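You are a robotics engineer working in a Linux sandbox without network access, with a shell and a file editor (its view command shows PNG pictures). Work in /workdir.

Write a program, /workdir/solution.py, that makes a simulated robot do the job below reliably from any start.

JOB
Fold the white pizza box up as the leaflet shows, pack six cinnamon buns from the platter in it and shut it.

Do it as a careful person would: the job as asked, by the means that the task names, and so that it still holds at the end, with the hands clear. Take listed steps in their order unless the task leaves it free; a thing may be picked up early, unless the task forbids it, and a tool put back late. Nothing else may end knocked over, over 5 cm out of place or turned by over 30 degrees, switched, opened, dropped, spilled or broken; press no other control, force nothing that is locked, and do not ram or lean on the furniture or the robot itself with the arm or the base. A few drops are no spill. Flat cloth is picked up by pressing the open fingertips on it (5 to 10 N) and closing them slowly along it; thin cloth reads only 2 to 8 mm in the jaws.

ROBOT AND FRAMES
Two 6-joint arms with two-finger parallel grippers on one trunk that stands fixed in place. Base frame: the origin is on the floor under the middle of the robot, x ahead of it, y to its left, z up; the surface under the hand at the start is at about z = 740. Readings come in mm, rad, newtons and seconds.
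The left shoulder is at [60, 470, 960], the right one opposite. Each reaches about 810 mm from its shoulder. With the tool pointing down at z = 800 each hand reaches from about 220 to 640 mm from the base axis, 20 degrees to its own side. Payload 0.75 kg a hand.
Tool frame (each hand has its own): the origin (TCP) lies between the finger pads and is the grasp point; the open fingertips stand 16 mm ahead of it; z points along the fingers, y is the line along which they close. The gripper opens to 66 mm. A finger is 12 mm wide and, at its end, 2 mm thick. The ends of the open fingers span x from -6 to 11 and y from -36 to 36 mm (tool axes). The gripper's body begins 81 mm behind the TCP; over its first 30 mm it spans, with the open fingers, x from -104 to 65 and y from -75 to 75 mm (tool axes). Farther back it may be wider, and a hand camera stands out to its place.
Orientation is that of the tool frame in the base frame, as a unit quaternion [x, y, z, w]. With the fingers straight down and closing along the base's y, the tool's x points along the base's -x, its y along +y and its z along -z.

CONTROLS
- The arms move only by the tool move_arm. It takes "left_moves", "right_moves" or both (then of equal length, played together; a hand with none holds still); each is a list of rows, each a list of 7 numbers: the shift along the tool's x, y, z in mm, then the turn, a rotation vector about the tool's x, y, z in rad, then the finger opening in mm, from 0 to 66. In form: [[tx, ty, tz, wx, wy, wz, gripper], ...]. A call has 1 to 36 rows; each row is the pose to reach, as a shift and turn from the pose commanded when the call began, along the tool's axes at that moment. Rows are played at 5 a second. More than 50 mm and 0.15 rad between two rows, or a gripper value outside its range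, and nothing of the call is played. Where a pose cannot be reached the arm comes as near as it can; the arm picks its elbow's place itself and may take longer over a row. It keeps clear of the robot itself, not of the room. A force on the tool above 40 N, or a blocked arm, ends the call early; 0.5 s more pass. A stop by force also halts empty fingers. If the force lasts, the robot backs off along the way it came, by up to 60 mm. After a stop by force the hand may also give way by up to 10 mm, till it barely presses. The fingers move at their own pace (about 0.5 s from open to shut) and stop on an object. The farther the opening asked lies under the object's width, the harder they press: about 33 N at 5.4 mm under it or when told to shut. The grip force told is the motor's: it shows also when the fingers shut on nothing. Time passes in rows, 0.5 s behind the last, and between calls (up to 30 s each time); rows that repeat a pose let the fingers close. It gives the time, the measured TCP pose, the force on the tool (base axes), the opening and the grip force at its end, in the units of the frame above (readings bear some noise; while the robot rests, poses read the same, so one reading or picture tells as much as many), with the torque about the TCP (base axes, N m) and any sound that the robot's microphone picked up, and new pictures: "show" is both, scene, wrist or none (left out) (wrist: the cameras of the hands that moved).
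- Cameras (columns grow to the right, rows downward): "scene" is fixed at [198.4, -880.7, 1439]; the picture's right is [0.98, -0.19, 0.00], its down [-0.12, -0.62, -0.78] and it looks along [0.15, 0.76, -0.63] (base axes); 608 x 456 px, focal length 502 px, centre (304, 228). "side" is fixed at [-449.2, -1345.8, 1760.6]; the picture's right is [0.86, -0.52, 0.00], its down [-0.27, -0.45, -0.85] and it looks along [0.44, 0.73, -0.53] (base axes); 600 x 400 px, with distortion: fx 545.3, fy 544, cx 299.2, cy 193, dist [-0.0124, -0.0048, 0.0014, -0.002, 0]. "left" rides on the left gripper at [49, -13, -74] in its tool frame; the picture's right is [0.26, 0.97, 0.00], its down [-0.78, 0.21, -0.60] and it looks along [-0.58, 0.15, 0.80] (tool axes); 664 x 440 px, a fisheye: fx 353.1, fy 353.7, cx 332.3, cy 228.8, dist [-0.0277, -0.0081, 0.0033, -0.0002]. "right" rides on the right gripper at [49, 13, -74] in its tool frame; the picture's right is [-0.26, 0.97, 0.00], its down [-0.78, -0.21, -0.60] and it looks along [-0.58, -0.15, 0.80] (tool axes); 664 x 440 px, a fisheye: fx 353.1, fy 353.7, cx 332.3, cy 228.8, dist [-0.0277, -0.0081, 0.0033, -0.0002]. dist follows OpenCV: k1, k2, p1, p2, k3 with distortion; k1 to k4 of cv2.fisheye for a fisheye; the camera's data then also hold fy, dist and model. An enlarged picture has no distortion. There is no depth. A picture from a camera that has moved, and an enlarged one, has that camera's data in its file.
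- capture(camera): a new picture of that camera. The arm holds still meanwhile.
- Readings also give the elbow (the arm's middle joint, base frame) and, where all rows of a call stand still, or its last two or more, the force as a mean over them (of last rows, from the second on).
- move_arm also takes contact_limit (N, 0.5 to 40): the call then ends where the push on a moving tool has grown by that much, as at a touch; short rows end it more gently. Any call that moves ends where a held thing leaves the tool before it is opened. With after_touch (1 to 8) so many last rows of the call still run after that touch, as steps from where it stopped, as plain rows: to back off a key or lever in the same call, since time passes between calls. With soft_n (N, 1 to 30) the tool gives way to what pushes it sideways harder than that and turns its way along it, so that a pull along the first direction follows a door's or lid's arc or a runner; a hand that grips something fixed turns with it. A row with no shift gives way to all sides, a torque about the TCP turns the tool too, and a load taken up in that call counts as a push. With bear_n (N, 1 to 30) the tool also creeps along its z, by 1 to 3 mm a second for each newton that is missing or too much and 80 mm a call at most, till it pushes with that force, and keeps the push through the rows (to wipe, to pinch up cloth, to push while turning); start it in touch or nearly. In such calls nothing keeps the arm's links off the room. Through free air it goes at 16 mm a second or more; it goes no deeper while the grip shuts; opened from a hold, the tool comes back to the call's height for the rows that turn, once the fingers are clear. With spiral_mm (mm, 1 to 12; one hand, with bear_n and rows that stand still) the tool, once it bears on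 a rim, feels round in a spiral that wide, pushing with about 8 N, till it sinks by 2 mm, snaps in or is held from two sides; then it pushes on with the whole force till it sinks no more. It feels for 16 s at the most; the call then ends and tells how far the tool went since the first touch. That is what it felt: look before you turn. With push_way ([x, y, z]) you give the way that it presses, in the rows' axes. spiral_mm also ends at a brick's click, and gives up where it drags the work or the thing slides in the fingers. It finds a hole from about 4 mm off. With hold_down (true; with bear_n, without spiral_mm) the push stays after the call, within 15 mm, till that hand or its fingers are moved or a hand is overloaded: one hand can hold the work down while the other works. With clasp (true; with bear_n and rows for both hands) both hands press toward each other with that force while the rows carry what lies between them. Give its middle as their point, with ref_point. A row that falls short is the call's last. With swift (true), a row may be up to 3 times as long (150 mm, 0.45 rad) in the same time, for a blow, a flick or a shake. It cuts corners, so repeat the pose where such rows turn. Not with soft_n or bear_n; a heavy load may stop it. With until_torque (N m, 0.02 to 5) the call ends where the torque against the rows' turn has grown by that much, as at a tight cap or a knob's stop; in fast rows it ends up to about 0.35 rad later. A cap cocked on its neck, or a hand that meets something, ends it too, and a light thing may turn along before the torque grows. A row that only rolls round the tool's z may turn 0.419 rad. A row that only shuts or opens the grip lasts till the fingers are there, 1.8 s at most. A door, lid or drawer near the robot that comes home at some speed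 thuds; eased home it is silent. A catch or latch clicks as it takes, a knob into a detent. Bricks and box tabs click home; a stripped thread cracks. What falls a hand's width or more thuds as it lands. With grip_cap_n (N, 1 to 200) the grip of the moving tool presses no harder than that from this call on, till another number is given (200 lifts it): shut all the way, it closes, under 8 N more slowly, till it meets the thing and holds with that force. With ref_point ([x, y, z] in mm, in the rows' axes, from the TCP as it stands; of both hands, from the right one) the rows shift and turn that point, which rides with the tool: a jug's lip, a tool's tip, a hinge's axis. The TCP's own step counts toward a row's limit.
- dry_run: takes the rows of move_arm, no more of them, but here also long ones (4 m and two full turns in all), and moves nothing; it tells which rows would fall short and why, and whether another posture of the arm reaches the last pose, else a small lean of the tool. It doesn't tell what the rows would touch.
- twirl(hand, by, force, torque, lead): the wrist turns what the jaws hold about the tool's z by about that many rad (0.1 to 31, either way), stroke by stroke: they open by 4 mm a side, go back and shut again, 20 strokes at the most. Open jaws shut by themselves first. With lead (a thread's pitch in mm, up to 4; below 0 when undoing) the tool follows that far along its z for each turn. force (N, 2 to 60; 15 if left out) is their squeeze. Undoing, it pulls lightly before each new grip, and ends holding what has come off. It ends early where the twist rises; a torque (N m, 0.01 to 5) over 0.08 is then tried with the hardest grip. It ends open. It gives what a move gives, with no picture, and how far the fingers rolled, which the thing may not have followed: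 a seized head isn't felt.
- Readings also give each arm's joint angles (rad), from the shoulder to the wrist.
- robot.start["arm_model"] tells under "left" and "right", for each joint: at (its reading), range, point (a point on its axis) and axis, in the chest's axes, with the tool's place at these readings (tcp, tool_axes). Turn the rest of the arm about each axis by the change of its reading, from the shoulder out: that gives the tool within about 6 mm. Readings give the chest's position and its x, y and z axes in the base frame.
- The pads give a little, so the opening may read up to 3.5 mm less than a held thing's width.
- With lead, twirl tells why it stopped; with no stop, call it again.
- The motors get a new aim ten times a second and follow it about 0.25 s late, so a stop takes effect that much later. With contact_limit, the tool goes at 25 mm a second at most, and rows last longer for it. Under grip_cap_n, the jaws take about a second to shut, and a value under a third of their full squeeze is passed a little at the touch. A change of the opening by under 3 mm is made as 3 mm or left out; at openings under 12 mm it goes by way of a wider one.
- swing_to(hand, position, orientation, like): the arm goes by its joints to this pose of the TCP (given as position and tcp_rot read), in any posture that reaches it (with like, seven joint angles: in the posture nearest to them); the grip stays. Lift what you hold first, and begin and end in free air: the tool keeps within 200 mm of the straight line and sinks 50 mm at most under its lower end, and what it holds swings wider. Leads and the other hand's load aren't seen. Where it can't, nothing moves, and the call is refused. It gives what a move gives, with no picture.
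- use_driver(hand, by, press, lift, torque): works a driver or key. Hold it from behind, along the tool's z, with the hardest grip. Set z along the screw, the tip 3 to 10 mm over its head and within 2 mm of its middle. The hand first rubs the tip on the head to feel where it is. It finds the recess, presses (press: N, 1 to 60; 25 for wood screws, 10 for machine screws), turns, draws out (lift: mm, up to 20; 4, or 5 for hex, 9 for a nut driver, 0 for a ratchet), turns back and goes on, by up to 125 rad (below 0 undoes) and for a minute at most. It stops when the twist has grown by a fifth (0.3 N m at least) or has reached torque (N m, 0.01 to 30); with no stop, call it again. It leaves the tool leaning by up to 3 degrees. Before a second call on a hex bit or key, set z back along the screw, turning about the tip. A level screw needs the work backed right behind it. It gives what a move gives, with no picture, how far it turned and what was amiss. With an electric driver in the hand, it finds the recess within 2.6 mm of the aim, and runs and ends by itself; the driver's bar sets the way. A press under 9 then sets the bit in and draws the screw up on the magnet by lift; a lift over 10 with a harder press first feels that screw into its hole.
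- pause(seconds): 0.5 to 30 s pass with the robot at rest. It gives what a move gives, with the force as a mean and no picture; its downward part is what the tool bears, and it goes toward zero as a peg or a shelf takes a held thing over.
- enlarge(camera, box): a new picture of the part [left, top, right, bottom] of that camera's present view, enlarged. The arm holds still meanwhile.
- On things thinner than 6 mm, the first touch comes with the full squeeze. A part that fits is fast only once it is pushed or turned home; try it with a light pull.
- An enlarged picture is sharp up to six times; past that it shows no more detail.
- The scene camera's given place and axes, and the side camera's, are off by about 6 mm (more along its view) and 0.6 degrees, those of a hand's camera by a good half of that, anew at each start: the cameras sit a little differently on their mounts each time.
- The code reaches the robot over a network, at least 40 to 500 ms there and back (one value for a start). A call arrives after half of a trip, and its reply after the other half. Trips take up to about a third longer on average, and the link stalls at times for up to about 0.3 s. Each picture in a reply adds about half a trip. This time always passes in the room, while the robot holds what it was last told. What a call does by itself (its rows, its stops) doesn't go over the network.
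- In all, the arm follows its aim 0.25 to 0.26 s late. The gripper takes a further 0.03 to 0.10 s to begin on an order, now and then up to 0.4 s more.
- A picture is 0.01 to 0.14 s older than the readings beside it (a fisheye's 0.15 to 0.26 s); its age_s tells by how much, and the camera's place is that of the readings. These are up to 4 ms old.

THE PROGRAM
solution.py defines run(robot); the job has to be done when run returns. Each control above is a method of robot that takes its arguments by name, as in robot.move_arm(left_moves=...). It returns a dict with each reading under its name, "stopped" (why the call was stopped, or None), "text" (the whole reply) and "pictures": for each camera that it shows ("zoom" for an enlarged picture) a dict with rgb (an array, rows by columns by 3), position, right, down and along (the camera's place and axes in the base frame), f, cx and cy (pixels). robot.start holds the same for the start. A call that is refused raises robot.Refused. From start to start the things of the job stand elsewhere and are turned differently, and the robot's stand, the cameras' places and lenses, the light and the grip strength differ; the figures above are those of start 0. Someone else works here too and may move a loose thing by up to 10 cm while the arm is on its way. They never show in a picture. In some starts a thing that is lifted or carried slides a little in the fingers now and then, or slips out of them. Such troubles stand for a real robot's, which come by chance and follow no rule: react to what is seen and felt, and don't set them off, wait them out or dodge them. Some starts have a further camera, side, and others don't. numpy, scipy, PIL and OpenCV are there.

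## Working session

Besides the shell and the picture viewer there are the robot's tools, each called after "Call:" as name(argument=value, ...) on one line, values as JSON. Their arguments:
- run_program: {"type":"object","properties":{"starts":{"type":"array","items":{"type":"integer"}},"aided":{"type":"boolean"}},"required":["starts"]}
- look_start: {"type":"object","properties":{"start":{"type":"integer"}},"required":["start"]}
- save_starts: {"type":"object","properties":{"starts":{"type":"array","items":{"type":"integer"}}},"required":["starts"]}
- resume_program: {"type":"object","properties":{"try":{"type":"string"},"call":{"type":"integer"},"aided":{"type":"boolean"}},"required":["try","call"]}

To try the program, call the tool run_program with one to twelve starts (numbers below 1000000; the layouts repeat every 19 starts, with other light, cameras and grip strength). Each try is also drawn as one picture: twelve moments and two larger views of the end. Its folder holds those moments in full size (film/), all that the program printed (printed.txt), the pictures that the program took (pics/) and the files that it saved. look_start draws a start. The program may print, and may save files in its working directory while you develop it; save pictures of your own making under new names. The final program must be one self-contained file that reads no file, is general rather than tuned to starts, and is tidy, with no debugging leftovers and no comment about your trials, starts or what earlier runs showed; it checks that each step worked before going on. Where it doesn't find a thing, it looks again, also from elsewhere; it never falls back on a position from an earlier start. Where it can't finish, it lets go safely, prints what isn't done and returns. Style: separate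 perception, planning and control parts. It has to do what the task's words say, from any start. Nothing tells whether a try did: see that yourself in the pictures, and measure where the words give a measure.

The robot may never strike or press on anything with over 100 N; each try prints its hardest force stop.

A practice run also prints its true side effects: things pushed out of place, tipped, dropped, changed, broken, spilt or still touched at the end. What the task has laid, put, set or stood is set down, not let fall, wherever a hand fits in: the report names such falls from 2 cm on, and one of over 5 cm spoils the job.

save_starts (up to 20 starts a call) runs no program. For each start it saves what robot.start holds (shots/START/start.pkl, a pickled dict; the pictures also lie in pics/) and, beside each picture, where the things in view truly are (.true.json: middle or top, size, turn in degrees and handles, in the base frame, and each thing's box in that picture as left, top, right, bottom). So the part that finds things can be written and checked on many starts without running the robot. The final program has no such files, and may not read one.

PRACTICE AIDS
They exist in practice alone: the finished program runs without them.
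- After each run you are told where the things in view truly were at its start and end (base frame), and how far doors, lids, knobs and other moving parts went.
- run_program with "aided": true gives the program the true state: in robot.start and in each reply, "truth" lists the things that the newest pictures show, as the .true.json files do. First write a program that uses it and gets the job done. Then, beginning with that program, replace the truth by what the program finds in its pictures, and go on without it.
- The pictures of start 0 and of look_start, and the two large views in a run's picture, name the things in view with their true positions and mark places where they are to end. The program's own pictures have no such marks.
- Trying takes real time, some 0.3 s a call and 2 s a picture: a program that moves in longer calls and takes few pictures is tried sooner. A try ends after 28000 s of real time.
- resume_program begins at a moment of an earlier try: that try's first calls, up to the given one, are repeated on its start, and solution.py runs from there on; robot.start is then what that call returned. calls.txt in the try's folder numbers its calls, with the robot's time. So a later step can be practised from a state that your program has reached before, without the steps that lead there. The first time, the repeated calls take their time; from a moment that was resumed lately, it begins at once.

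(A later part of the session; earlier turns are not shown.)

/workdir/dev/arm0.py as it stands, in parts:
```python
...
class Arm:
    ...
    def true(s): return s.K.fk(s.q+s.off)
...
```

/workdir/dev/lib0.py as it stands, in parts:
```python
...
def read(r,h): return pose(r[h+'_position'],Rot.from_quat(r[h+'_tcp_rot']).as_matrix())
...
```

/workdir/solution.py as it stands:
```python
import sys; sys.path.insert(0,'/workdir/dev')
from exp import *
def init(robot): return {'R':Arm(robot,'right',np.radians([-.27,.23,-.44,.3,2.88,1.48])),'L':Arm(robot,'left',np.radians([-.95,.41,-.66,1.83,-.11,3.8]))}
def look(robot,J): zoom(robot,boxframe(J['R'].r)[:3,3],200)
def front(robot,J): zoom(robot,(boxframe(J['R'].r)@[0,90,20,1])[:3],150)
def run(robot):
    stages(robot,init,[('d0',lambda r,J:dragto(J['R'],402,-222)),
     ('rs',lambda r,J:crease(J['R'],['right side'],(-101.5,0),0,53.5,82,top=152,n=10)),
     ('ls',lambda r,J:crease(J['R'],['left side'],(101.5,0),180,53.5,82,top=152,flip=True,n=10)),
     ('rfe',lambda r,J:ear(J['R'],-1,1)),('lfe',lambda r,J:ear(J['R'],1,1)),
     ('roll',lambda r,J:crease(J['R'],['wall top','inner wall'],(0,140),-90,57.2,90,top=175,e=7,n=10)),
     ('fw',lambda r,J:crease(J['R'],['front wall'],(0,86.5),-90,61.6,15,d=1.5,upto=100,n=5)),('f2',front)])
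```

```bash
cd /workdir
mkdir -p src; cat > src/a_geometry.py <<'E'
"""Fold a pizza box, pack six buns in it and shut it.

The file has four parts: geometry and models, perception, control, and the plan of the job.
Lengths are in mm, forces in N and angles in degrees, except for the arms' joints (rad).
"""
import itertools

import cv2
import numpy as np
from scipy.ndimage import gaussian_filter, map_coordinates
from scipy.optimize import least_squares
from scipy.spatial.transform import Rotation


class Failed(Exception):
    """A step could not be done."""


# ======================================================================================
# Geometry and models
# ======================================================================================

TABLE = 740.0
DOWN = np.diag([-1.0, 1.0, -1.0])       # fingers down, closing along y
TIP_X, TIP_Z = 3.8, 16.0                # middle of the fingertips in the tool frame
OPEN = 66.0


def sin(degrees):
    return np.sin(np.radians(degrees))


def cos(degrees):
    return np.cos(np.radians(degrees))


def unit(vector):
    vector = np.asarray(vector, float)
    return vector / (np.linalg.norm(vector, axis=-1, keepdims=True) + 1e-12)


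def rot_x(degrees):
    c, s = cos(degrees), sin(degrees)
    return np.array([[1, 0, 0], [0, c, -s], [0, s, c]])


def rot_y(degrees):
    c, s = cos(degrees), sin(degrees)
    return np.array([[c, 0, s], [0, 1, 0], [-s, 0, c]])


def rot_z(degrees):
    c, s = cos(degrees), sin(degrees)
    return np.array([[c, -s, 0], [s, c, 0], [0, 0, 1]])


def pose(position, rotation=np.eye(3)):
    frame = np.eye(4)
    frame[:3, :3], frame[:3, 3] = rotation, position
    return frame


def on_table(x, y, yaw):
    return pose([x, y, TABLE], rot_z(yaw))


def carry(frame, points):
    return np.asarray(points, float) @ frame[:3, :3].T + frame[:3, 3]


def from_twist(twist):
    return pose(twist[:3], Rotation.from_rotvec(twist[3:]).as_matrix())


def twist_between(start, end):
    """Shift and rotation vector that lead from one pose to another, in the first one's axes."""
    step = np.linalg.inv(start) @ end
    return np.r_[step[:3, 3], Rotation.from_matrix(step[:3, :3]).as_rotvec()]


def poses_between(start, end, step, turn):
    twist = twist_between(start, end)
    count = max(1, int(np.ceil(max(np.linalg.norm(twist[:3]) / step, np.linalg.norm(twist[3:]) / turn))))
    return [start @ from_twist(twist * k / count) for k in range(1, count + 1)]


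def tool_pose(frame, point, rotation, finger=0.0):
    """Tool pose that puts the fingertip at tool y = `finger` on a point of a frame."""
    return frame @ pose(np.asarray(point, float) - rotation @ [TIP_X, finger, TIP_Z], rotation)


class Kinematics:
    """One arm's six joints: waist, shoulder, elbow, forearm roll, wrist pitch and wrist roll."""

    UPPER, FORE, HAND = np.array([59.55, 0, 300.0]), 300.0, 199.8
    LOW = np.array([-3.0, -1.8, 0.45, -3.0, 0.0, -3.0])
    HIGH = np.array([3.0, 1.2, 3.05, 3.0, 2.15, 3.0])

    def __init__(self, side):
        self.shoulder = np.array([60.0, 470.0 if side == "left" else -470.0, 960.0])

    def chain(self, joints):
        """The tool's pose, the joints' axes and a point on each."""
        links = ([0, 0, 0], [0, 0, 0], self.UPPER, [0, 0, self.FORE], [0, 0, 0], [0, 0, 0])
        rotation, point, axes, points = np.eye(3), self.shoulder, [], []
        for angle, link, axis in zip(np.degrees(joints), links, (2, 1, 1, 2, 1, 2)):
            point = point + rotation @ link
            rotation = rotation @ (rot_z if axis == 2 else rot_y)(angle)
            axes.append(rotation[:, axis])
            points.append(point)
        return pose(point + self.HAND * rotation[:, 2], rotation), np.array(axes), np.array(points)

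    def forward(self, joints):
        return self.chain(joints)[0]

    def inverse(self, tool):
        """Joint angles for a tool pose; beyond its reach the arm is taken as stretched."""
        wrist = tool[:3, 3] - self.HAND * tool[:3, 2] - self.shoulder
        upper, crank = np.linalg.norm(self.UPPER), np.arctan2(self.UPPER[0], self.UPPER[2])
        bend = np.arccos(np.clip((wrist @ wrist - upper ** 2 - self.FORE ** 2) / (2 * upper * self.FORE), -1, 1))
        waist = np.arctan2(wrist[1], wrist[0])
        shoulder = (np.arctan2(np.hypot(*wrist[:2]), wrist[2]) - crank
                    - np.arctan2(self.FORE * np.sin(bend), upper + self.FORE * np.cos(bend)))
        rest = (rot_z(np.degrees(waist)) @ rot_y(np.degrees(shoulder + bend + crank))).T @ tool[:3, :3]
        return np.array([waist, shoulder, bend + crank, np.arctan2(rest[1, 2], rest[0, 2]),
                         np.arccos(np.clip(rest[2, 2], -1, 1)), np.arctan2(rest[2, 1], -rest[2, 0])])

    def reaches(self, tool):
        joints = self.inverse(tool)
        return bool(np.all(joints > self.LOW) and np.all(joints < self.HIGH))

    def gravity(self, joints):
        """Torque of the arm's own weight on each joint (N m)."""
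        tool, axes, points = self.chain(joints)
        masses = ((0.8, (points[1] + points[2]) / 2, 2), (0.7, (points[2] + points[4]) / 2, 3),
                  (0.9, 0.65 * points[4] + 0.35 * tool[:3, 3], 5))
        torque = np.zeros(6)
        for mass, middle, borne_by in masses:
            arms = (middle - points[:borne_by]) / 1000
            torque[:borne_by] -= 9.81 * mass * (arms[:, 1] * axes[:borne_by, 0] - arms[:, 0] * axes[:borne_by, 1])
        return torque


# The blank lies in the box frame: origin under the middle of the base, u across, v toward the
# front wall. "Right" is the side with u < 0.
CARD = 2.8
HALF_WIDTH, HALF_DEPTH, WALL = 101.5, 86.5, 53.5
LID_HINGE, LID_HALF_WIDTH, LID_DEPTH = -140.5, 97.5, 162.0


class Panel:
    """A convex piece of the blank. Its hinge passes through `hinge`, square to `outward`."""

    SPACING = 6.0

    def __init__(self, name, parent, hinge, outward, corners, creases, holes=()):
        self.name, self.parent = name, parent
        self.hinge, self.outward = np.array([*hinge, CARD / 2]), np.array([*outward, 0.0])
        corners = np.array(corners, float)
        sides = self.sides_of(corners)
        self.corners = np.array([[*c, z] for c in corners for z in (0, CARD)])
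        self.planes = np.array([[0, 0, 1, -CARD], [0, 0, -1, 0]] + [[*n, 0, -n @ a] for a, _, n in sides])
        self.white = np.array([True, True] + [k in creases for k in range(len(sides))])
        edges = [(*side, z, False) for side in sides for z in (0, CARD)]
        edges += [(a, b, -n, CARD, True) for hole in holes for a, b, n in self.sides_of(np.array(hole, float))]
        points, tangents, normals, in_hole = [], [], [], []
        for a, b, normal, z, hole in edges:
            count = int(np.linalg.norm(b - a) / self.SPACING)
            for share in (np.arange(count) + 1) / (count + 1):
                points.append([*(a + share * (b - a)), z])
                tangents.append([*unit(b - a), 0])
                normals.append([*normal, 0])
                in_hole.append(hole)
        self.points, self.tangents, self.normals, self.in_hole = map(np.array, (points, tangents, normals, in_hole))

    @staticmethod
    def sides_of(corners):
        sides = []
        for a, b in zip(corners, np.roll(corners, -1, 0)):
            normal = unit([b[1] - a[1], a[0] - b[0]])
            sides.append((a, b, normal * np.sign(normal @ (a - corners.mean(0)))))
        return sides

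    def bent(self, angle):
        axes = np.stack([self.outward, np.cross([0, 0, 1], self.outward), [0, 0, 1]], 1)
        rotation = axes @ rot_y(-angle) @ axes.T
        return pose(self.hinge - rotation @ self.hinge, rotation)


def blank_panels():
    def strip(name, parent, near, far, near_half, far_half, creases):
        corners = [(-near_half, near), (near_half, near), (far_half, far), (-far_half, far)]
        return Panel(name, parent, (0, near), (0, np.sign(far - near)), corners, creases)

    slots = [[(s * 37.7, 78), (s * 74.7, 78), (s * 74.7, 82.8), (s * 37.7, 82.8)] for s in (-1, 1)]
    base = [(s * HALF_WIDTH, t * HALF_DEPTH) for s, t in ((-1, -1), (1, -1), (1, 1), (-1, 1))]
    panels = [Panel("base", None, (0, 0), (1, 0), base, range(4), slots),
              strip("front wall", "base", HALF_DEPTH, 140, 103.3, 103.3, (0, 2)),
              strip("wall top", "front wall", 140, 147, 99, 99, (0, 2)),
              strip("inner wall", "wall top", 147, 197.2, 98.6, 95.8, (0,)),
              strip("back wall", "base", -HALF_DEPTH, LID_HINGE, 102, 102, (0, 2)),
              strip("lid", "back wall", LID_HINGE, LID_HINGE - LID_DEPTH, LID_HALF_WIDTH, LID_HALF_WIDTH, range(4)),
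              strip("lid flap", "lid", LID_HINGE - LID_DEPTH, -347.5, 93.3, 81, (0,))]
    side = [(HALF_WIDTH, -83.6), (HALF_WIDTH, 83.6), (155.1, 83.6), (155.1, -83.6)]
    ear = [(105.3, 83.6), (153.3, 83.6), (153.3, 122.8), (143.1, 143.1), (105.3, 143.1)]
    wing = [(LID_HALF_WIDTH, -146), (LID_HALF_WIDTH, -296.5), (143, -278.2), (143, -194.7), (133.4, -176.7),
            (124.3, -163.1), (115.2, -153.2), (106.7, -147.5)]
    tab = [(38.3, 197.2), (74.8, 197.2), (71.5, 200.4), (41.2, 200.4)]
    for hand, s in (("right", -1), ("left", 1)):
        panels += [Panel(f"{hand} side", "base", (s * HALF_WIDTH, 0), (s, 0), np.multiply(side, (s, 1)), (0, 1, 3)),
                   Panel(f"{hand} lid wing", "lid", (s * LID_HALF_WIDTH, 0), (s, 0), np.multiply(wing, (s, 1)), (0,)),
                   Panel(f"{hand} tab", "inner wall", (0, 197.2), (0, 1), np.multiply(tab, (s, 1)), (0,))]
        panels += [Panel(f"{hand} {end} ear", f"{hand} side", (0, t * 83.6), (0, t), np.multiply(ear, (s, t)), (0,))
                   for end, t in (("front", 1), ("back", -1))]
    return {panel.name: panel for panel in panels}


PANELS = blank_panels()
HINGES = [name for name in PANELS if name != "base" and not name.endswith("tab")]


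def hanging_on(names):
    """The named panels and all that hang on them."""
    found = []
    for name, panel in PANELS.items():
        if name in names or panel.parent in found:
            found.append(name)
    return found


class Box:
    """Where the box stands and how far each of its creases is bent."""

    def __init__(self, x, y, yaw, angles=None):
        self.x, self.y, self.yaw = x, y, yaw
        self.angles = dict(angles or dict.fromkeys(HINGES, 0.0))

    @property
    def frame(self):
        return on_table(self.x, self.y, self.yaw)

    def moved(self, x, y, yaw):
        return Box(x, y, yaw, self.angles)

    def bent(self, angles):
        return Box(self.x, self.y, self.yaw, {**self.angles, **angles})

    def panel_frames(self):
        frames = {None: self.frame}
        for name, panel in PANELS.items():
            frames[name] = frames[panel.parent] @ panel.bent(self.angles.get(name, 0.0))
        return frames

    def corners(self, names=PANELS):
        frames = self.panel_frames()
        return np.concatenate([carry(frames[name], PANELS[name].corners) for name in names])

    def first_hits(self, origin, rays):
        """For each ray: the distance to the card, and whether it meets a white face there."""
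        frames = self.panel_frames()
        nearest, white = np.full(len(rays), np.inf), np.zeros(len(rays), bool)
        for name, panel in PANELS.items():
            planes = panel.planes @ np.linalg.inv(frames[name])
            slope = rays @ planes[:, :3].T
            crossing = -(planes @ [*origin, 1]) / np.where(abs(slope) < 1e-9, 1e-9, slope)
            entries = np.where(slope < 0, crossing, -np.inf)
            entry, leaving = entries.max(1), np.where(slope >= 0, crossing, np.inf).min(1)
            hit = (entry < leaving) & (entry > 0) & (entry < nearest)
            nearest[hit], white[hit] = entry[hit], panel.white[entries.argmax(1)[hit]]
        return nearest, white

    def footprint(self, grid, margin=0.0):
        """Mask of the cells of a table grid that lie under the card."""
        mask = np.zeros(grid.shape, np.uint8)
        for name in PANELS:
            cells = np.round(grid.cells(self.corners([name])) * 16).astype(np.int32)
            cv2.fillConvexPoly(mask, cv2.convexHull(cells), 1, shift=4)
        return cv2.distanceTransform(1 - mask, cv2.DIST_L2, 3) * grid.step <= margin


class Grid:
    """Square cells over a part of the table; columns run along x and rows along y."""

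    def __init__(self, x_range, y_range, step):
        self.origin, self.step = np.array([x_range[0], y_range[0]], float), step
        self.xy = np.stack(np.meshgrid(np.arange(*x_range, step), np.arange(*y_range, step)), -1)
        self.shape = self.xy.shape[:2]

    def cells(self, points):
        return (np.asarray(points)[..., :2] - self.origin) / self.step

    def points(self, height):
        return np.dstack([self.xy, np.full(self.shape, height)])
E
cat > src/b_perception.py <<'E'


# ======================================================================================
# Perception
# ======================================================================================

WORK_AREA = Grid((120, 820), (-760, 380), 3.0)


def given_place(picture):
    u, _, v = np.linalg.svd(np.stack([picture["right"], picture["down"], picture["along"]], 1))
    return pose(picture["position"], u @ v)


class Picture:
    """A picture with its lens and with the place of its camera in the base frame."""

    def __init__(self, data, place=None, fingers=()):
        self.place = given_place(data) if place is None else place
        self.fisheye = data.get("model") == "fisheye"
        self.lens = np.array([data["f"], data.get("fy", data["f"])])
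        self.centre = np.array([data["cx"], data["cy"]]) - 0.5
        self.distortion = np.asarray(data.get("dist", np.zeros(5)), float)
        self.rgb = gaussian_filter(np.asarray(data["rgb"], np.float32), (0.7, 0.7, 0))
        whiteness = self.rgb[..., 2] - 0.45 * self.rgb[..., 0]
        self.whiteness = whiteness / max(np.percentile(whiteness, 95), 10)
        spread = self.rgb[..., 0] - self.rgb[..., 2]
        dark = (self.rgb.max(-1) < 0.33 * np.percentile(self.rgb.max(-1), 90)) & (spread < 0.3 * self.rgb[..., 0] + 3)
        hidden = cv2.erode(dark.astype(np.uint8), np.ones((7, 7)))
        for corners in fingers:
            cv2.fillConvexPoly(hidden, cv2.convexHull(np.int32(self.pixels(corners))), 1)
        self.hidden = cv2.dilate(hidden, np.ones((13, 13)))

    def pixels(self, points, place=None):
        x, y, z = np.moveaxis(carry(np.linalg.inv(self.place if place is None else place), points), -1, 0)
        k = self.distortion
        if self.fisheye:
            radius = np.hypot(x, y) + 1e-9
            angle = np.minimum(np.arctan2(radius, z), 1.45)
            scale = angle * np.polyval([*k[3::-1], 1], angle ** 2) / radius
            x, y = x * scale, y * scale
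        else:
            x, y = (np.clip(c / np.maximum(z, 1e-3), -1.2, 1.2) for c in (x, y))
            square = x * x + y * y
            scale = np.polyval([k[4], k[1], k[0], 1], square)
            x, y = (x * scale + 2 * k[2] * x * y + k[3] * (square + 2 * x * x),
                    y * scale + k[2] * (square + 2 * y * y) + 2 * k[3] * x * y)
        return np.stack([x, y], -1) * self.lens + self.centre

    @staticmethod
    def sample(image, pixels, order=1, outside=0):
        return map_coordinates(image, [pixels[..., 1], pixels[..., 0]], order=order, cval=outside)

    def shows(self, pixels):
        return self.sample(self.hidden, pixels, 0, 1) == 0

    def from_above(self, grid, height):
        """The picture laid on a level plane, and a mask of the cells that it shows."""
        pixels = self.pixels(grid.points(height)).astype(np.float32)
        return cv2.remap(self.rgb, pixels[..., 0], pixels[..., 1], cv2.INTER_LINEAR), self.shows(pixels)

    def steps(self, image, pixels, normals, reach):
        """Where the image falls most steeply along each normal: the distance and the fall."""
        along = np.arange(-reach - 1, reach + 1.01, 0.5)
        probes = pixels[:, None] + normals[:, None] * along[:, None]
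        values = self.sample(image, probes)
        fall = (values[:, :-2] - values[:, 2:]) * (1 - 0.4 * (along[1:-1] / reach) ** 2)
        best, row = np.clip(fall.argmax(1), 1, fall.shape[1] - 2), np.arange(len(fall))
        before, peak, after = (fall[row, best + k] for k in (-1, 0, 1))
        shift = np.clip((before - after) / (2 * (before - 2 * peak + after) - 1e-9), -1, 1)
        return along[1:-1][best] + shift / 2, np.where(peak >= np.maximum(before, after), peak, 0)


def pixel_normals(picture, points, tangents, toward):
    """The pixels of edge points, and the edges' normals there, on the side of the given vectors."""
    pixels = picture.pixels(points)
    normals = unit((picture.pixels(points + 0.1 * tangents) - pixels)[:, ::-1] * [1, -1])
    sides = np.sum(normals * (picture.pixels(points + 0.1 * toward) - pixels), 1)
    return pixels, normals * np.where(sides < 0, -1, 1)[:, None]


class Edges:
    """The points of the box's edges that a picture should show between white card and anything else."""

    def __init__(self, picture, box, names=PANELS):
        frames, eye, panels = box.panel_frames(), picture.place[:3, 3], [PANELS[name] for name in names]
        owners = np.concatenate([[panel.name] * len(panel.points) for panel in panels])
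        local = np.concatenate([panel.points for panel in panels])
        in_hole = np.concatenate([panel.in_hole for panel in panels])
        points = np.concatenate([carry(frames[panel.name], panel.points) for panel in panels])
        tangents = np.concatenate([panel.tangents @ frames[panel.name][:3, :3].T for panel in panels])
        outward = np.concatenate([panel.normals @ frames[panel.name][:3, :3].T for panel in panels])
        rays, distance = unit(points - eye), np.linalg.norm(points - eye, axis=1)
        across = unit(np.cross(rays, tangents))
        across *= np.where(np.sum(across * outward, 1) < 0, -1, 1)[:, None]
        near_in, white_in = box.first_hits(eye, rays - across * 1.2 / picture.lens[0])
        near_out, white_out = box.first_hits(eye, rays + across * 1.2 / picture.lens[0])
        white_out &= ~in_hole
        in_view = (np.minimum(near_in, near_out) > distance - 6) & (box.first_hits(eye, rays)[0] > distance - 1)
        pixels, normals = pixel_normals(picture, points, tangents, across * np.where(white_in, 1, -1)[:, None])
        keep = (white_in != white_out) & in_view & picture.shows(pixels)
        self.picture, self.owners, self.local = picture, owners[keep], local[keep]
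        self.points, self.pixels, self.normals = points[keep], pixels[keep], normals[keep]

    def points_of(self, box):
        frames, points = box.panel_frames(), np.zeros_like(self.local)
        for name in set(self.owners):
            points[self.owners == name] = carry(frames[name], self.local[self.owners == name])
        return points

    def contrast(self, pixels, width):
        """How much whiter the picture is on the card's side of each point, from 0 to 1."""
        inside, outside = (self.picture.sample(self.picture.whiteness, pixels + k * width * self.normals, 0)
                           for k in (-1, 1))
        return np.where(self.picture.shows(pixels), np.clip((inside - outside) / 0.25, 0, 1), 0.3)

    def measure(self, reach):
        """How far the picture's edges lie from the points, and which were found."""
        offsets, fall = self.picture.steps(self.picture.whiteness, self.pixels, self.normals, reach)
        return offsets, (fall > 0.035) & self.picture.shows(self.pixels + self.normals * offsets[:, None])

    def agreement(self, tolerance=1.2):
        offsets, found = self.measure(3)
        return found & (abs(offsets) < tolerance)


def fit_edges(picture, box, hinges, spread, reaches):
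    """Fit the camera's place (6 numbers), the box's place (3) and some hinges to the picture's edges.

    `spread` is how far each number may be off. Returns the box, the camera's place and the covariance.
    """
    place, spread = picture.place, np.asarray(spread, float)

    def state(change):
        change = change * spread
        angles = {name: box.angles[name] + c for name, c in zip(hinges, change[9:])}
        moved = box.moved(box.x + change[6], box.y + change[7], box.yaw + change[8]).bent(angles)
        return moved, place @ from_twist(change[:6])

    change, information = np.zeros(len(spread)), np.eye(len(spread))
    for reach in reaches:
        current, picture.place = state(change)
        edges = Edges(picture, current)
        offsets, found = edges.measure(reach)

        def shifts(trial):
            moved, camera = state(trial)
            return np.sum((picture.pixels(edges.points_of(moved), camera) - edges.pixels) * edges.normals, 1)

        slopes = np.stack([shifts(change + 0.01 * axis) / 0.01 for axis in np.eye(len(change))], 1)
        step, scale = np.zeros(len(change)), max(0.4, reach / 4)
        for _ in range(5):
            weights = found / (scale ** 2 + (slopes @ step - offsets) ** 2) / 4
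            information = slopes.T @ (slopes * weights[:, None]) + np.eye(len(change))
            step = np.linalg.solve(information, slopes.T @ (weights * offsets) - change)
        change = change + step
    fitted, picture.place = state(change)
    return fitted, picture.place, np.linalg.inv(information) * np.outer(spread, spread)


def search_place(picture, box, names, shift, turn, count=8):
    """The place near the given one at which the named panels best match the picture."""
    edges = Edges(picture, box, names)
    local = carry(np.linalg.inv(box.frame), edges.points)
    shifts = np.array(list(itertools.product(*[np.linspace(-shift, shift, 2 * count + 1)] * 2, [0])))
    width = max(2.0, 0.7 * shift / count * picture.lens[0] / np.linalg.norm(box.frame[:3, 3] - picture.place[:3, 3]))
    best, best_score = box, -1
    for yaw in box.yaw + np.linspace(-turn, turn, 2 * count + 1):
        points = carry(on_table(box.x, box.y, yaw), local) + shifts[:, None]
        scores = edges.contrast(picture.pixels(points), width).sum(1)
        if scores.max() > best_score:
            best_score, (x, y, _) = scores.max(), shifts[scores.argmax()]
            best = box.moved(box.x + x, box.y + y, yaw)
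    return best


def search_angles(picture, box, candidates):
    """The box with the one of the candidate sets of angles that best matches the picture."""
    def score(angles):
        return np.sum(Edges(picture, box.bent(angles), hanging_on(angles)).agreement(2.0) - 0.45)

    return box.bent(max(candidates, key=score))


def track_box(picture, box, candidates=(), shift=20, turn=5):
    """The box as a picture shows it, given roughly where it is; None if the picture doesn't match.

    `candidates` are the sets of angles that the hinges which were last worked on may have.
    """
    moving = hanging_on(candidates[0]) if len(candidates) else []
    box = search_place(picture, box, [name for name in PANELS if name not in moving], shift, turn)
    camera, stand = [1.0] * 3 + [0.002] * 3, [8, 8, 2]
    box = fit_edges(picture, box, [], camera + stand, (max(4, shift / 6), 3))[0]
    if moving:
        box = search_angles(picture, box, candidates)
    spread = [6 if name in moving else 3 if box.angles[name] > 3 else 0.5 for name in HINGES]
    box = fit_edges(picture, box, HINGES, camera + stand + spread, (6, 4, 3, 2))[0]
    agreement = Edges(picture, box).agreement()
    return box if agreement.sum() > 40 and agreement.mean() > 0.55 else None


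def card_likeness(rgb):
    """From -1 for wood to 1 for white card, by the colours of a table that shows some of both."""
    blueness = (rgb[..., 2] + 2) / (rgb[..., 0] + 2)
    lit = blueness[rgb.max(-1) > 0.5 * np.percentile(rgb.max(-1), 95)]
    wood, card = np.percentile(lit, [20, 88])
    return np.clip((2 * blueness - wood - card) / max(card - wood, 0.1) * 2, -1, 1)


def find_blank(picture, box):
    """Look all over the table for the outline of the box. Returns the best place and its score."""
    rgb, shown = picture.from_above(WORK_AREA, TABLE + CARD)
    likeness = np.float32(card_likeness(rgb) * shown)
    patch, best, best_score = Grid((-390, 391), (-390, 391), WORK_AREA.step), box, -1
    for yaw in range(-90, 91, 2):
        turned = box.moved(0, 0, yaw)
        inside = turned.footprint(patch)
        rim = turned.footprint(patch, 14) & ~inside
        template = np.float32(inside / inside.sum() - rim / rim.sum()) / 2
        scores = cv2.filter2D(likeness, -1, template, borderType=cv2.BORDER_CONSTANT)
        if scores.max() > best_score:
            best_score, best = scores.max(), box.moved(*WORK_AREA.xy.reshape(-1, 2)[scores.argmax()], yaw)
    return best, best_score


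def sight_blank(picture, box):
    """Correct the place of a camera that may be some degrees off by the outline of the flat blank.

    Returns the covariance of that place, or None if the picture doesn't match.
    """
    edges = Edges(picture, box)
    turns = np.radians(list(itertools.product(np.arange(-9, 9.1, 1.0), np.arange(-9, 9.1, 1.0), range(-8, 9, 2))))
    places = [picture.place @ from_twist(np.r_[0, 0, 0, turn]) for turn in turns]
    picture.place = max(places, key=lambda place: edges.contrast(picture.pixels(edges.points, place), 5).sum())
    covariance = fit_edges(picture, box, [], [15] * 3 + [0.05] * 3 + [1e-3] * 3, (10, 8, 6, 4, 3, 2, 2))[2]
    agreement = Edges(picture, box).agreement()
    return covariance[:6, :6] if agreement.sum() > 80 and agreement.mean() > 0.7 else None


def finger_edges(gap):
    """Points on the outlines of the fingertips as a hand camera sees them, with tangents and outward vectors."""
    rows = []
    for s in (-1, 1):
        y = s * (gap / 2 - 0.25)
        for start, along, steps, outward in (
                ([-1.25, y, TIP_Z], [1, 0, 0], np.linspace(1.5, 8.5, 8), [0, 0, 1]),
                ([-1.25, y, TIP_Z], [-0.35, s * 0.09, -1], np.linspace(2, 24, 10), [-1, 0, 0]),
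                ([8.8, y + s * 1.2, TIP_Z], [0.19, s * 0.46, -1], np.linspace(3, 24, 10), [1, s, 0])):
            rows += [(np.add(start, np.multiply(along, step)), unit(along), outward) for step in steps]
    return np.array(rows, float).transpose(1, 0, 2)


def finger_hulls(tool, gap):
    corners = np.array([(-1.3, 0, 16), (8.8, 1.2, 16), (-27, 7, -58), (23, 36, -58), (23, 7, -58), (-20, 45, -58)])
    return [carry(tool, (corners + [0, gap / 2, 0]) * [1, s, 1]) for s in (-1, 1)]


MOUNT_SPREAD = np.array([2.5, 2.5, 5, 0.005, 0.005, 0.005])


def sight_fingers(pictures, mount, gap):
    """Find the fingertips in a hand camera's pictures. Returns a function: mount -> errors in pixels."""
    points, tangents, outward = finger_edges(gap)
    picture = Picture({**pictures[0], "rgb": np.mean([data["rgb"] for data in pictures], 0)}, mount)
    darkness, change = -picture.rgb.mean(-1), np.zeros(6)
    for reach in (20, 12, 8, 5, 3, 3):
        picture.place = mount @ from_twist(change * MOUNT_SPREAD)
        pixels, normals = pixel_normals(picture, points, tangents, outward)
        offsets, fall = picture.steps(darkness, pixels, normals, reach)

        def errors(place):
            return (np.sum((picture.pixels(points, place) - pixels) * normals, 1) - offsets) * (fall > 3)

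        change = least_squares(lambda c: np.r_[errors(mount @ from_twist(c * MOUNT_SPREAD)) / max(0.5, reach / 4), c],
                               change, loss="soft_l1").x
    return errors


def calibrate(arms, sightings, fingers, box):
    """Find each arm's joint offsets and camera mount from its sightings of the blank and of its fingertips.

    A sighting is (arm, joint readings, camera in the box frame, covariance). Returns the box and the misfit.
    """
    joint_spread = np.radians([1.0, 0.5, 0.8, 2.5, 2.0, 2.5])
    noise = np.diag(np.r_[[0.4] * 3, [0.0012] * 3] ** 2)
    weights = [np.linalg.inv(np.linalg.cholesky(covariance + noise)) for *_, covariance in sightings]

    def unpack(x):
        parts = {arm: (part[:6] * joint_spread, arm.given_mount @ from_twist(part[6:] * MOUNT_SPREAD))
                 for arm, part in zip(arms, x[3:].reshape(-1, 12))}
        return parts, box.moved(box.x + 30 * x[0], box.y + 30 * x[1], box.yaw + 5 * x[2])

    def misfits(x):
        parts, placed = unpack(x)
        return np.array([weight @ twist_between(placed.frame @ camera,
                                                arm.kinematics.forward(joints + parts[arm][0]) @ parts[arm][1])
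                         for (arm, joints, camera, _), weight in zip(sightings, weights)])

    def residuals(x):
        parts = unpack(x)[0]
        return np.concatenate([x, misfits(x).ravel()] + [fingers[arm](parts[arm][1]) / 0.7 for arm in fingers])

    solution = least_squares(residuals, np.zeros(3 + 12 * len(arms)), loss="soft_l1", f_scale=2).x
    parts, box = unpack(solution)
    for arm in arms:
        arm.set_calibration(*parts[arm])
    return box, np.sqrt(np.mean(misfits(solution) ** 2, axis=1))
E
cat > dev/build.py <<'E'
import glob
open('/workdir/dev/final.py','w').write(''.join(open(f).read() for f in sorted(glob.glob('/workdir/src/*.py'))))
E
cat > dev/t_find.py <<'E'
import sys,pickle,json,time; sys.path.insert(0,'/workdir/dev')
from final import *
for s in range(19):
    d=pickle.load(open(f'shots/{s}/start.pkl','rb')); T=json.load(open(f'shots/{s}/pics/000_scene.true.json')); T=T if isinstance(T,list) else T['things']
    b=[t for t in T if t['name']=='white pizza box'][0]; o=[]; t=time.time()
    for cam in ('scene','side','right'):
        B,sc=find_blank(Picture(d['pictures'][cam]),Box(0,0,0)); o.append('%s %4.0f %4.0f %3.0f s%.2f'%(cam,B.x-b['centre'][0],B.y-b['centre'][1],B.yaw-(b['yaw']%360-180),sc))
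    print(s,' | '.join(o),'%.1fs'%(time.time()-t))
E
python3 dev/build.py; python3 dev/t_find.py
```

```text
0 scene  -12    5   1 s0.87 | side   -3   -4  -1 s0.60 | right   15  -19   1 s0.53 5.6s
1 scene    0   11   1 s0.90 | side  -12   -4   1 s0.93 | right  -15   23   3 s0.69 5.7s
2 scene   11   12   0 s0.88 | side   -1    6   0 s0.89 | right    2    3   0 s0.72 6.2s
3 scene    4  -11   0 s0.84 | side    1    4   0 s0.83 | right  -14  -17  -2 s0.60 6.2s
4 scene   -1    4  -1 s0.95 | side   -4  -11  -1 s0.94 | right  -22    1  -1 s0.75 6.2s
5 scene   -4   16   0 s0.77 | side    8    1   0 s0.56 | right   -1  -50   4 s0.58 6.3s
6 scene    8   -7  -1 s0.74 | side    2    8   1 s0.86 | right  -25   26  -3 s0.60 6.3s
7 scene  -14   12   1 s0.68 | side    1    6  -1 s0.75 | right   -2    3  -5 s0.56 6.4s
8 scene    0   19   1 s0.93 | side    6    7  -1 s0.72 | right    6  -14  -3 s0.75 6.2s
9 scene   12   -5  -1 s0.70 | side   -3   -2   1 s0.87 | right    9   -8  -3 s0.52 6.2s
10 scene   11   16   0 s0.76 | side   -4   -5   0 s0.88 | right   -1  -11   0 s0.62 6.1s
11 scene   -4    2   0 s0.68 | side    5   -1   0 s0.87 | right  -13   23   4 s0.57 6.0s
12 scene    1   -5   0 s0.95 | side  -11   -2   0 s0.90 | right   -2    7   2 s0.73 6.0s
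13 scene    1    8   0 s0.97 | side   -2  -10   0 s0.88 | right   10   26   0 s0.80 6.0s
14 scene   -4   -3   0 s0.94 | side   11   -3   0 s0.60 | right   -4    3   0 s0.72 6.0s
15 scene   -4   -8   0 s0.95 | side    2   13   0 s0.89 | right  -19  -14  -4 s0.79 6.0s
16 scene  -14   -8   1 s0.94 | side    7   -2  -1 s0.85 | right   16   46  21 s0.43 6.1s
17 scene   -6    6   1 s0.79 | side    0   -3   1 s0.68 | right    6  -15  -1 s0.49 6.2s
18 scene    7    7   0 s0.88 | side   -8   -8   0 s0.89 | right   19    7   4 s0.42 6.2s
```

```bash
cd /workdir && ls -la . dev src && wc -l src/* dev/*.py
```

```text
.:
total 44
drwxr-xr-x  8 agent agent 4096 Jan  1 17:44 .
drwxr-xr-x 22 root  root  4096 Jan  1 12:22 ..
drwxr-xr-x  4 agent agent 4096 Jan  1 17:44 dev
drwxr-xr-x  2 agent agent 4096 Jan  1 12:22 pics
drwxr-xr-x 33 agent agent 4096 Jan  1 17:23 runs
drwxr-xr-x 21 agent agent 4096 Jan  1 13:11 shots
-rw-r--r--  1 agent agent  908 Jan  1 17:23 solution.py
drwxr-xr-x  2 agent agent 4096 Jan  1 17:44 src
drwxr-xr-x  3 agent agent 4096 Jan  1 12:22 start0

dev:
total 2184
drwxr-xr-x 4 agent agent    4096 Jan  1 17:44 .
drwxr-xr-x 8 agent agent    4096 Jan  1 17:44 ..
-rwxr-xr-x 1 agent agent     185 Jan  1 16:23 L
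drwxr-xr-x 2 agent agent    4096 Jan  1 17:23 __pycache__
-rw-r--r-- 1 agent agent    6827 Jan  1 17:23 arm0.py
-rw-r--r-- 1 agent agent     125 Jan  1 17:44 build.py
-rw-r--r-- 1 agent agent   22833 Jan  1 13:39 cal0.pkl
-rw-r--r-- 1 agent agent     903 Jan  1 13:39 cal0.py
-rw-r--r-- 1 agent agent    2137 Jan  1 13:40 cal1.py
-rw-r--r-- 1 agent agent    1883 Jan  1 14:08 cal2.py
drwxr-xr-x 2 agent agent    4096 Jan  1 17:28 ck
-rw-r--r-- 1 agent agent    3749 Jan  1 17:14 exp.py
-rw-r--r-- 1 agent agent   28935 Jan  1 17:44 final.py
-rw-r--r-- 1 agent agent    3331 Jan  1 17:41 fing.py
-rw-r--r-- 1 agent agent    1552 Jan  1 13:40 kin0.py
-rw-r--r-- 1 agent agent     888 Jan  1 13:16 lib0.py
-rw-r--r-- 1 agent agent     708 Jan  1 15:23 mont.py
-rw-r--r-- 1 agent agent     373 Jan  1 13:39 outline.py
-rw-r--r-- 1 agent agent    1185 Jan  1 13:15 rect.py
-rw-r--r-- 1 agent agent 2057294 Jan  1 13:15 rect_raw.png
-rw-r--r-- 1 agent agent     507 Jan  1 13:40 sag0.py
-rw-r--r-- 1 agent agent     714 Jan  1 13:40 sag1.py
-rw-r--r-- 1 agent agent    1009 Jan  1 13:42 sag2.py
-rw-r--r-- 1 agent agent    1128 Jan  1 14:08 sag3.py
-rw-r--r-- 1 agent agent    1033 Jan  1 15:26 sag4.py
-rw-r--r-- 1 agent agent     818 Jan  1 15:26 sol_exp1.py
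-rw-r--r-- 1 agent agent     603 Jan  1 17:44 t_find.py
-rw-r--r-- 1 agent agent    1098 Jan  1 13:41 tip0.py
-rw-r--r-- 1 agent agent    1517 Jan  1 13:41 tip1.py
-rw-r--r-- 1 agent agent     857 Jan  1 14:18 top.py
-rw-r--r-- 1 agent agent    4015 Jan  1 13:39 vis0.py

src:
total 40
drwxr-xr-x 2 agent agent  4096 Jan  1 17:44 .
drwxr-xr-x 8 agent agent  4096 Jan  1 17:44 ..
-rw-r--r-- 1 agent agent 12756 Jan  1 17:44 a_geometry.py
-rw-r--r-- 1 agent agent 16179 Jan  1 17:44 b_perception.py
  293 src/a_geometry.py
  307 src/b_perception.py
  115 dev/arm0.py
    2 dev/build.py
   16 dev/cal0.py
   37 dev/cal1.py
   31 dev/cal2.py
   70 dev/exp.py
  600 dev/final.py
   53 dev/fing.py
   27 dev/kin0.py
   16 dev/lib0.py
   12 dev/mont.py
    9 dev/outline.py
   22 dev/rect.py
    8 dev/sag0.py
   13 dev/sag1.py
   21 dev/sag2.py
   20 dev/sag3.py
   17 dev/sag4.py
   13 dev/sol_exp1.py
    8 dev/t_find.py
   19 dev/tip0.py
   24 dev/tip1.py
   13 dev/top.py
   69 dev/vis0.py
 1835 total
```

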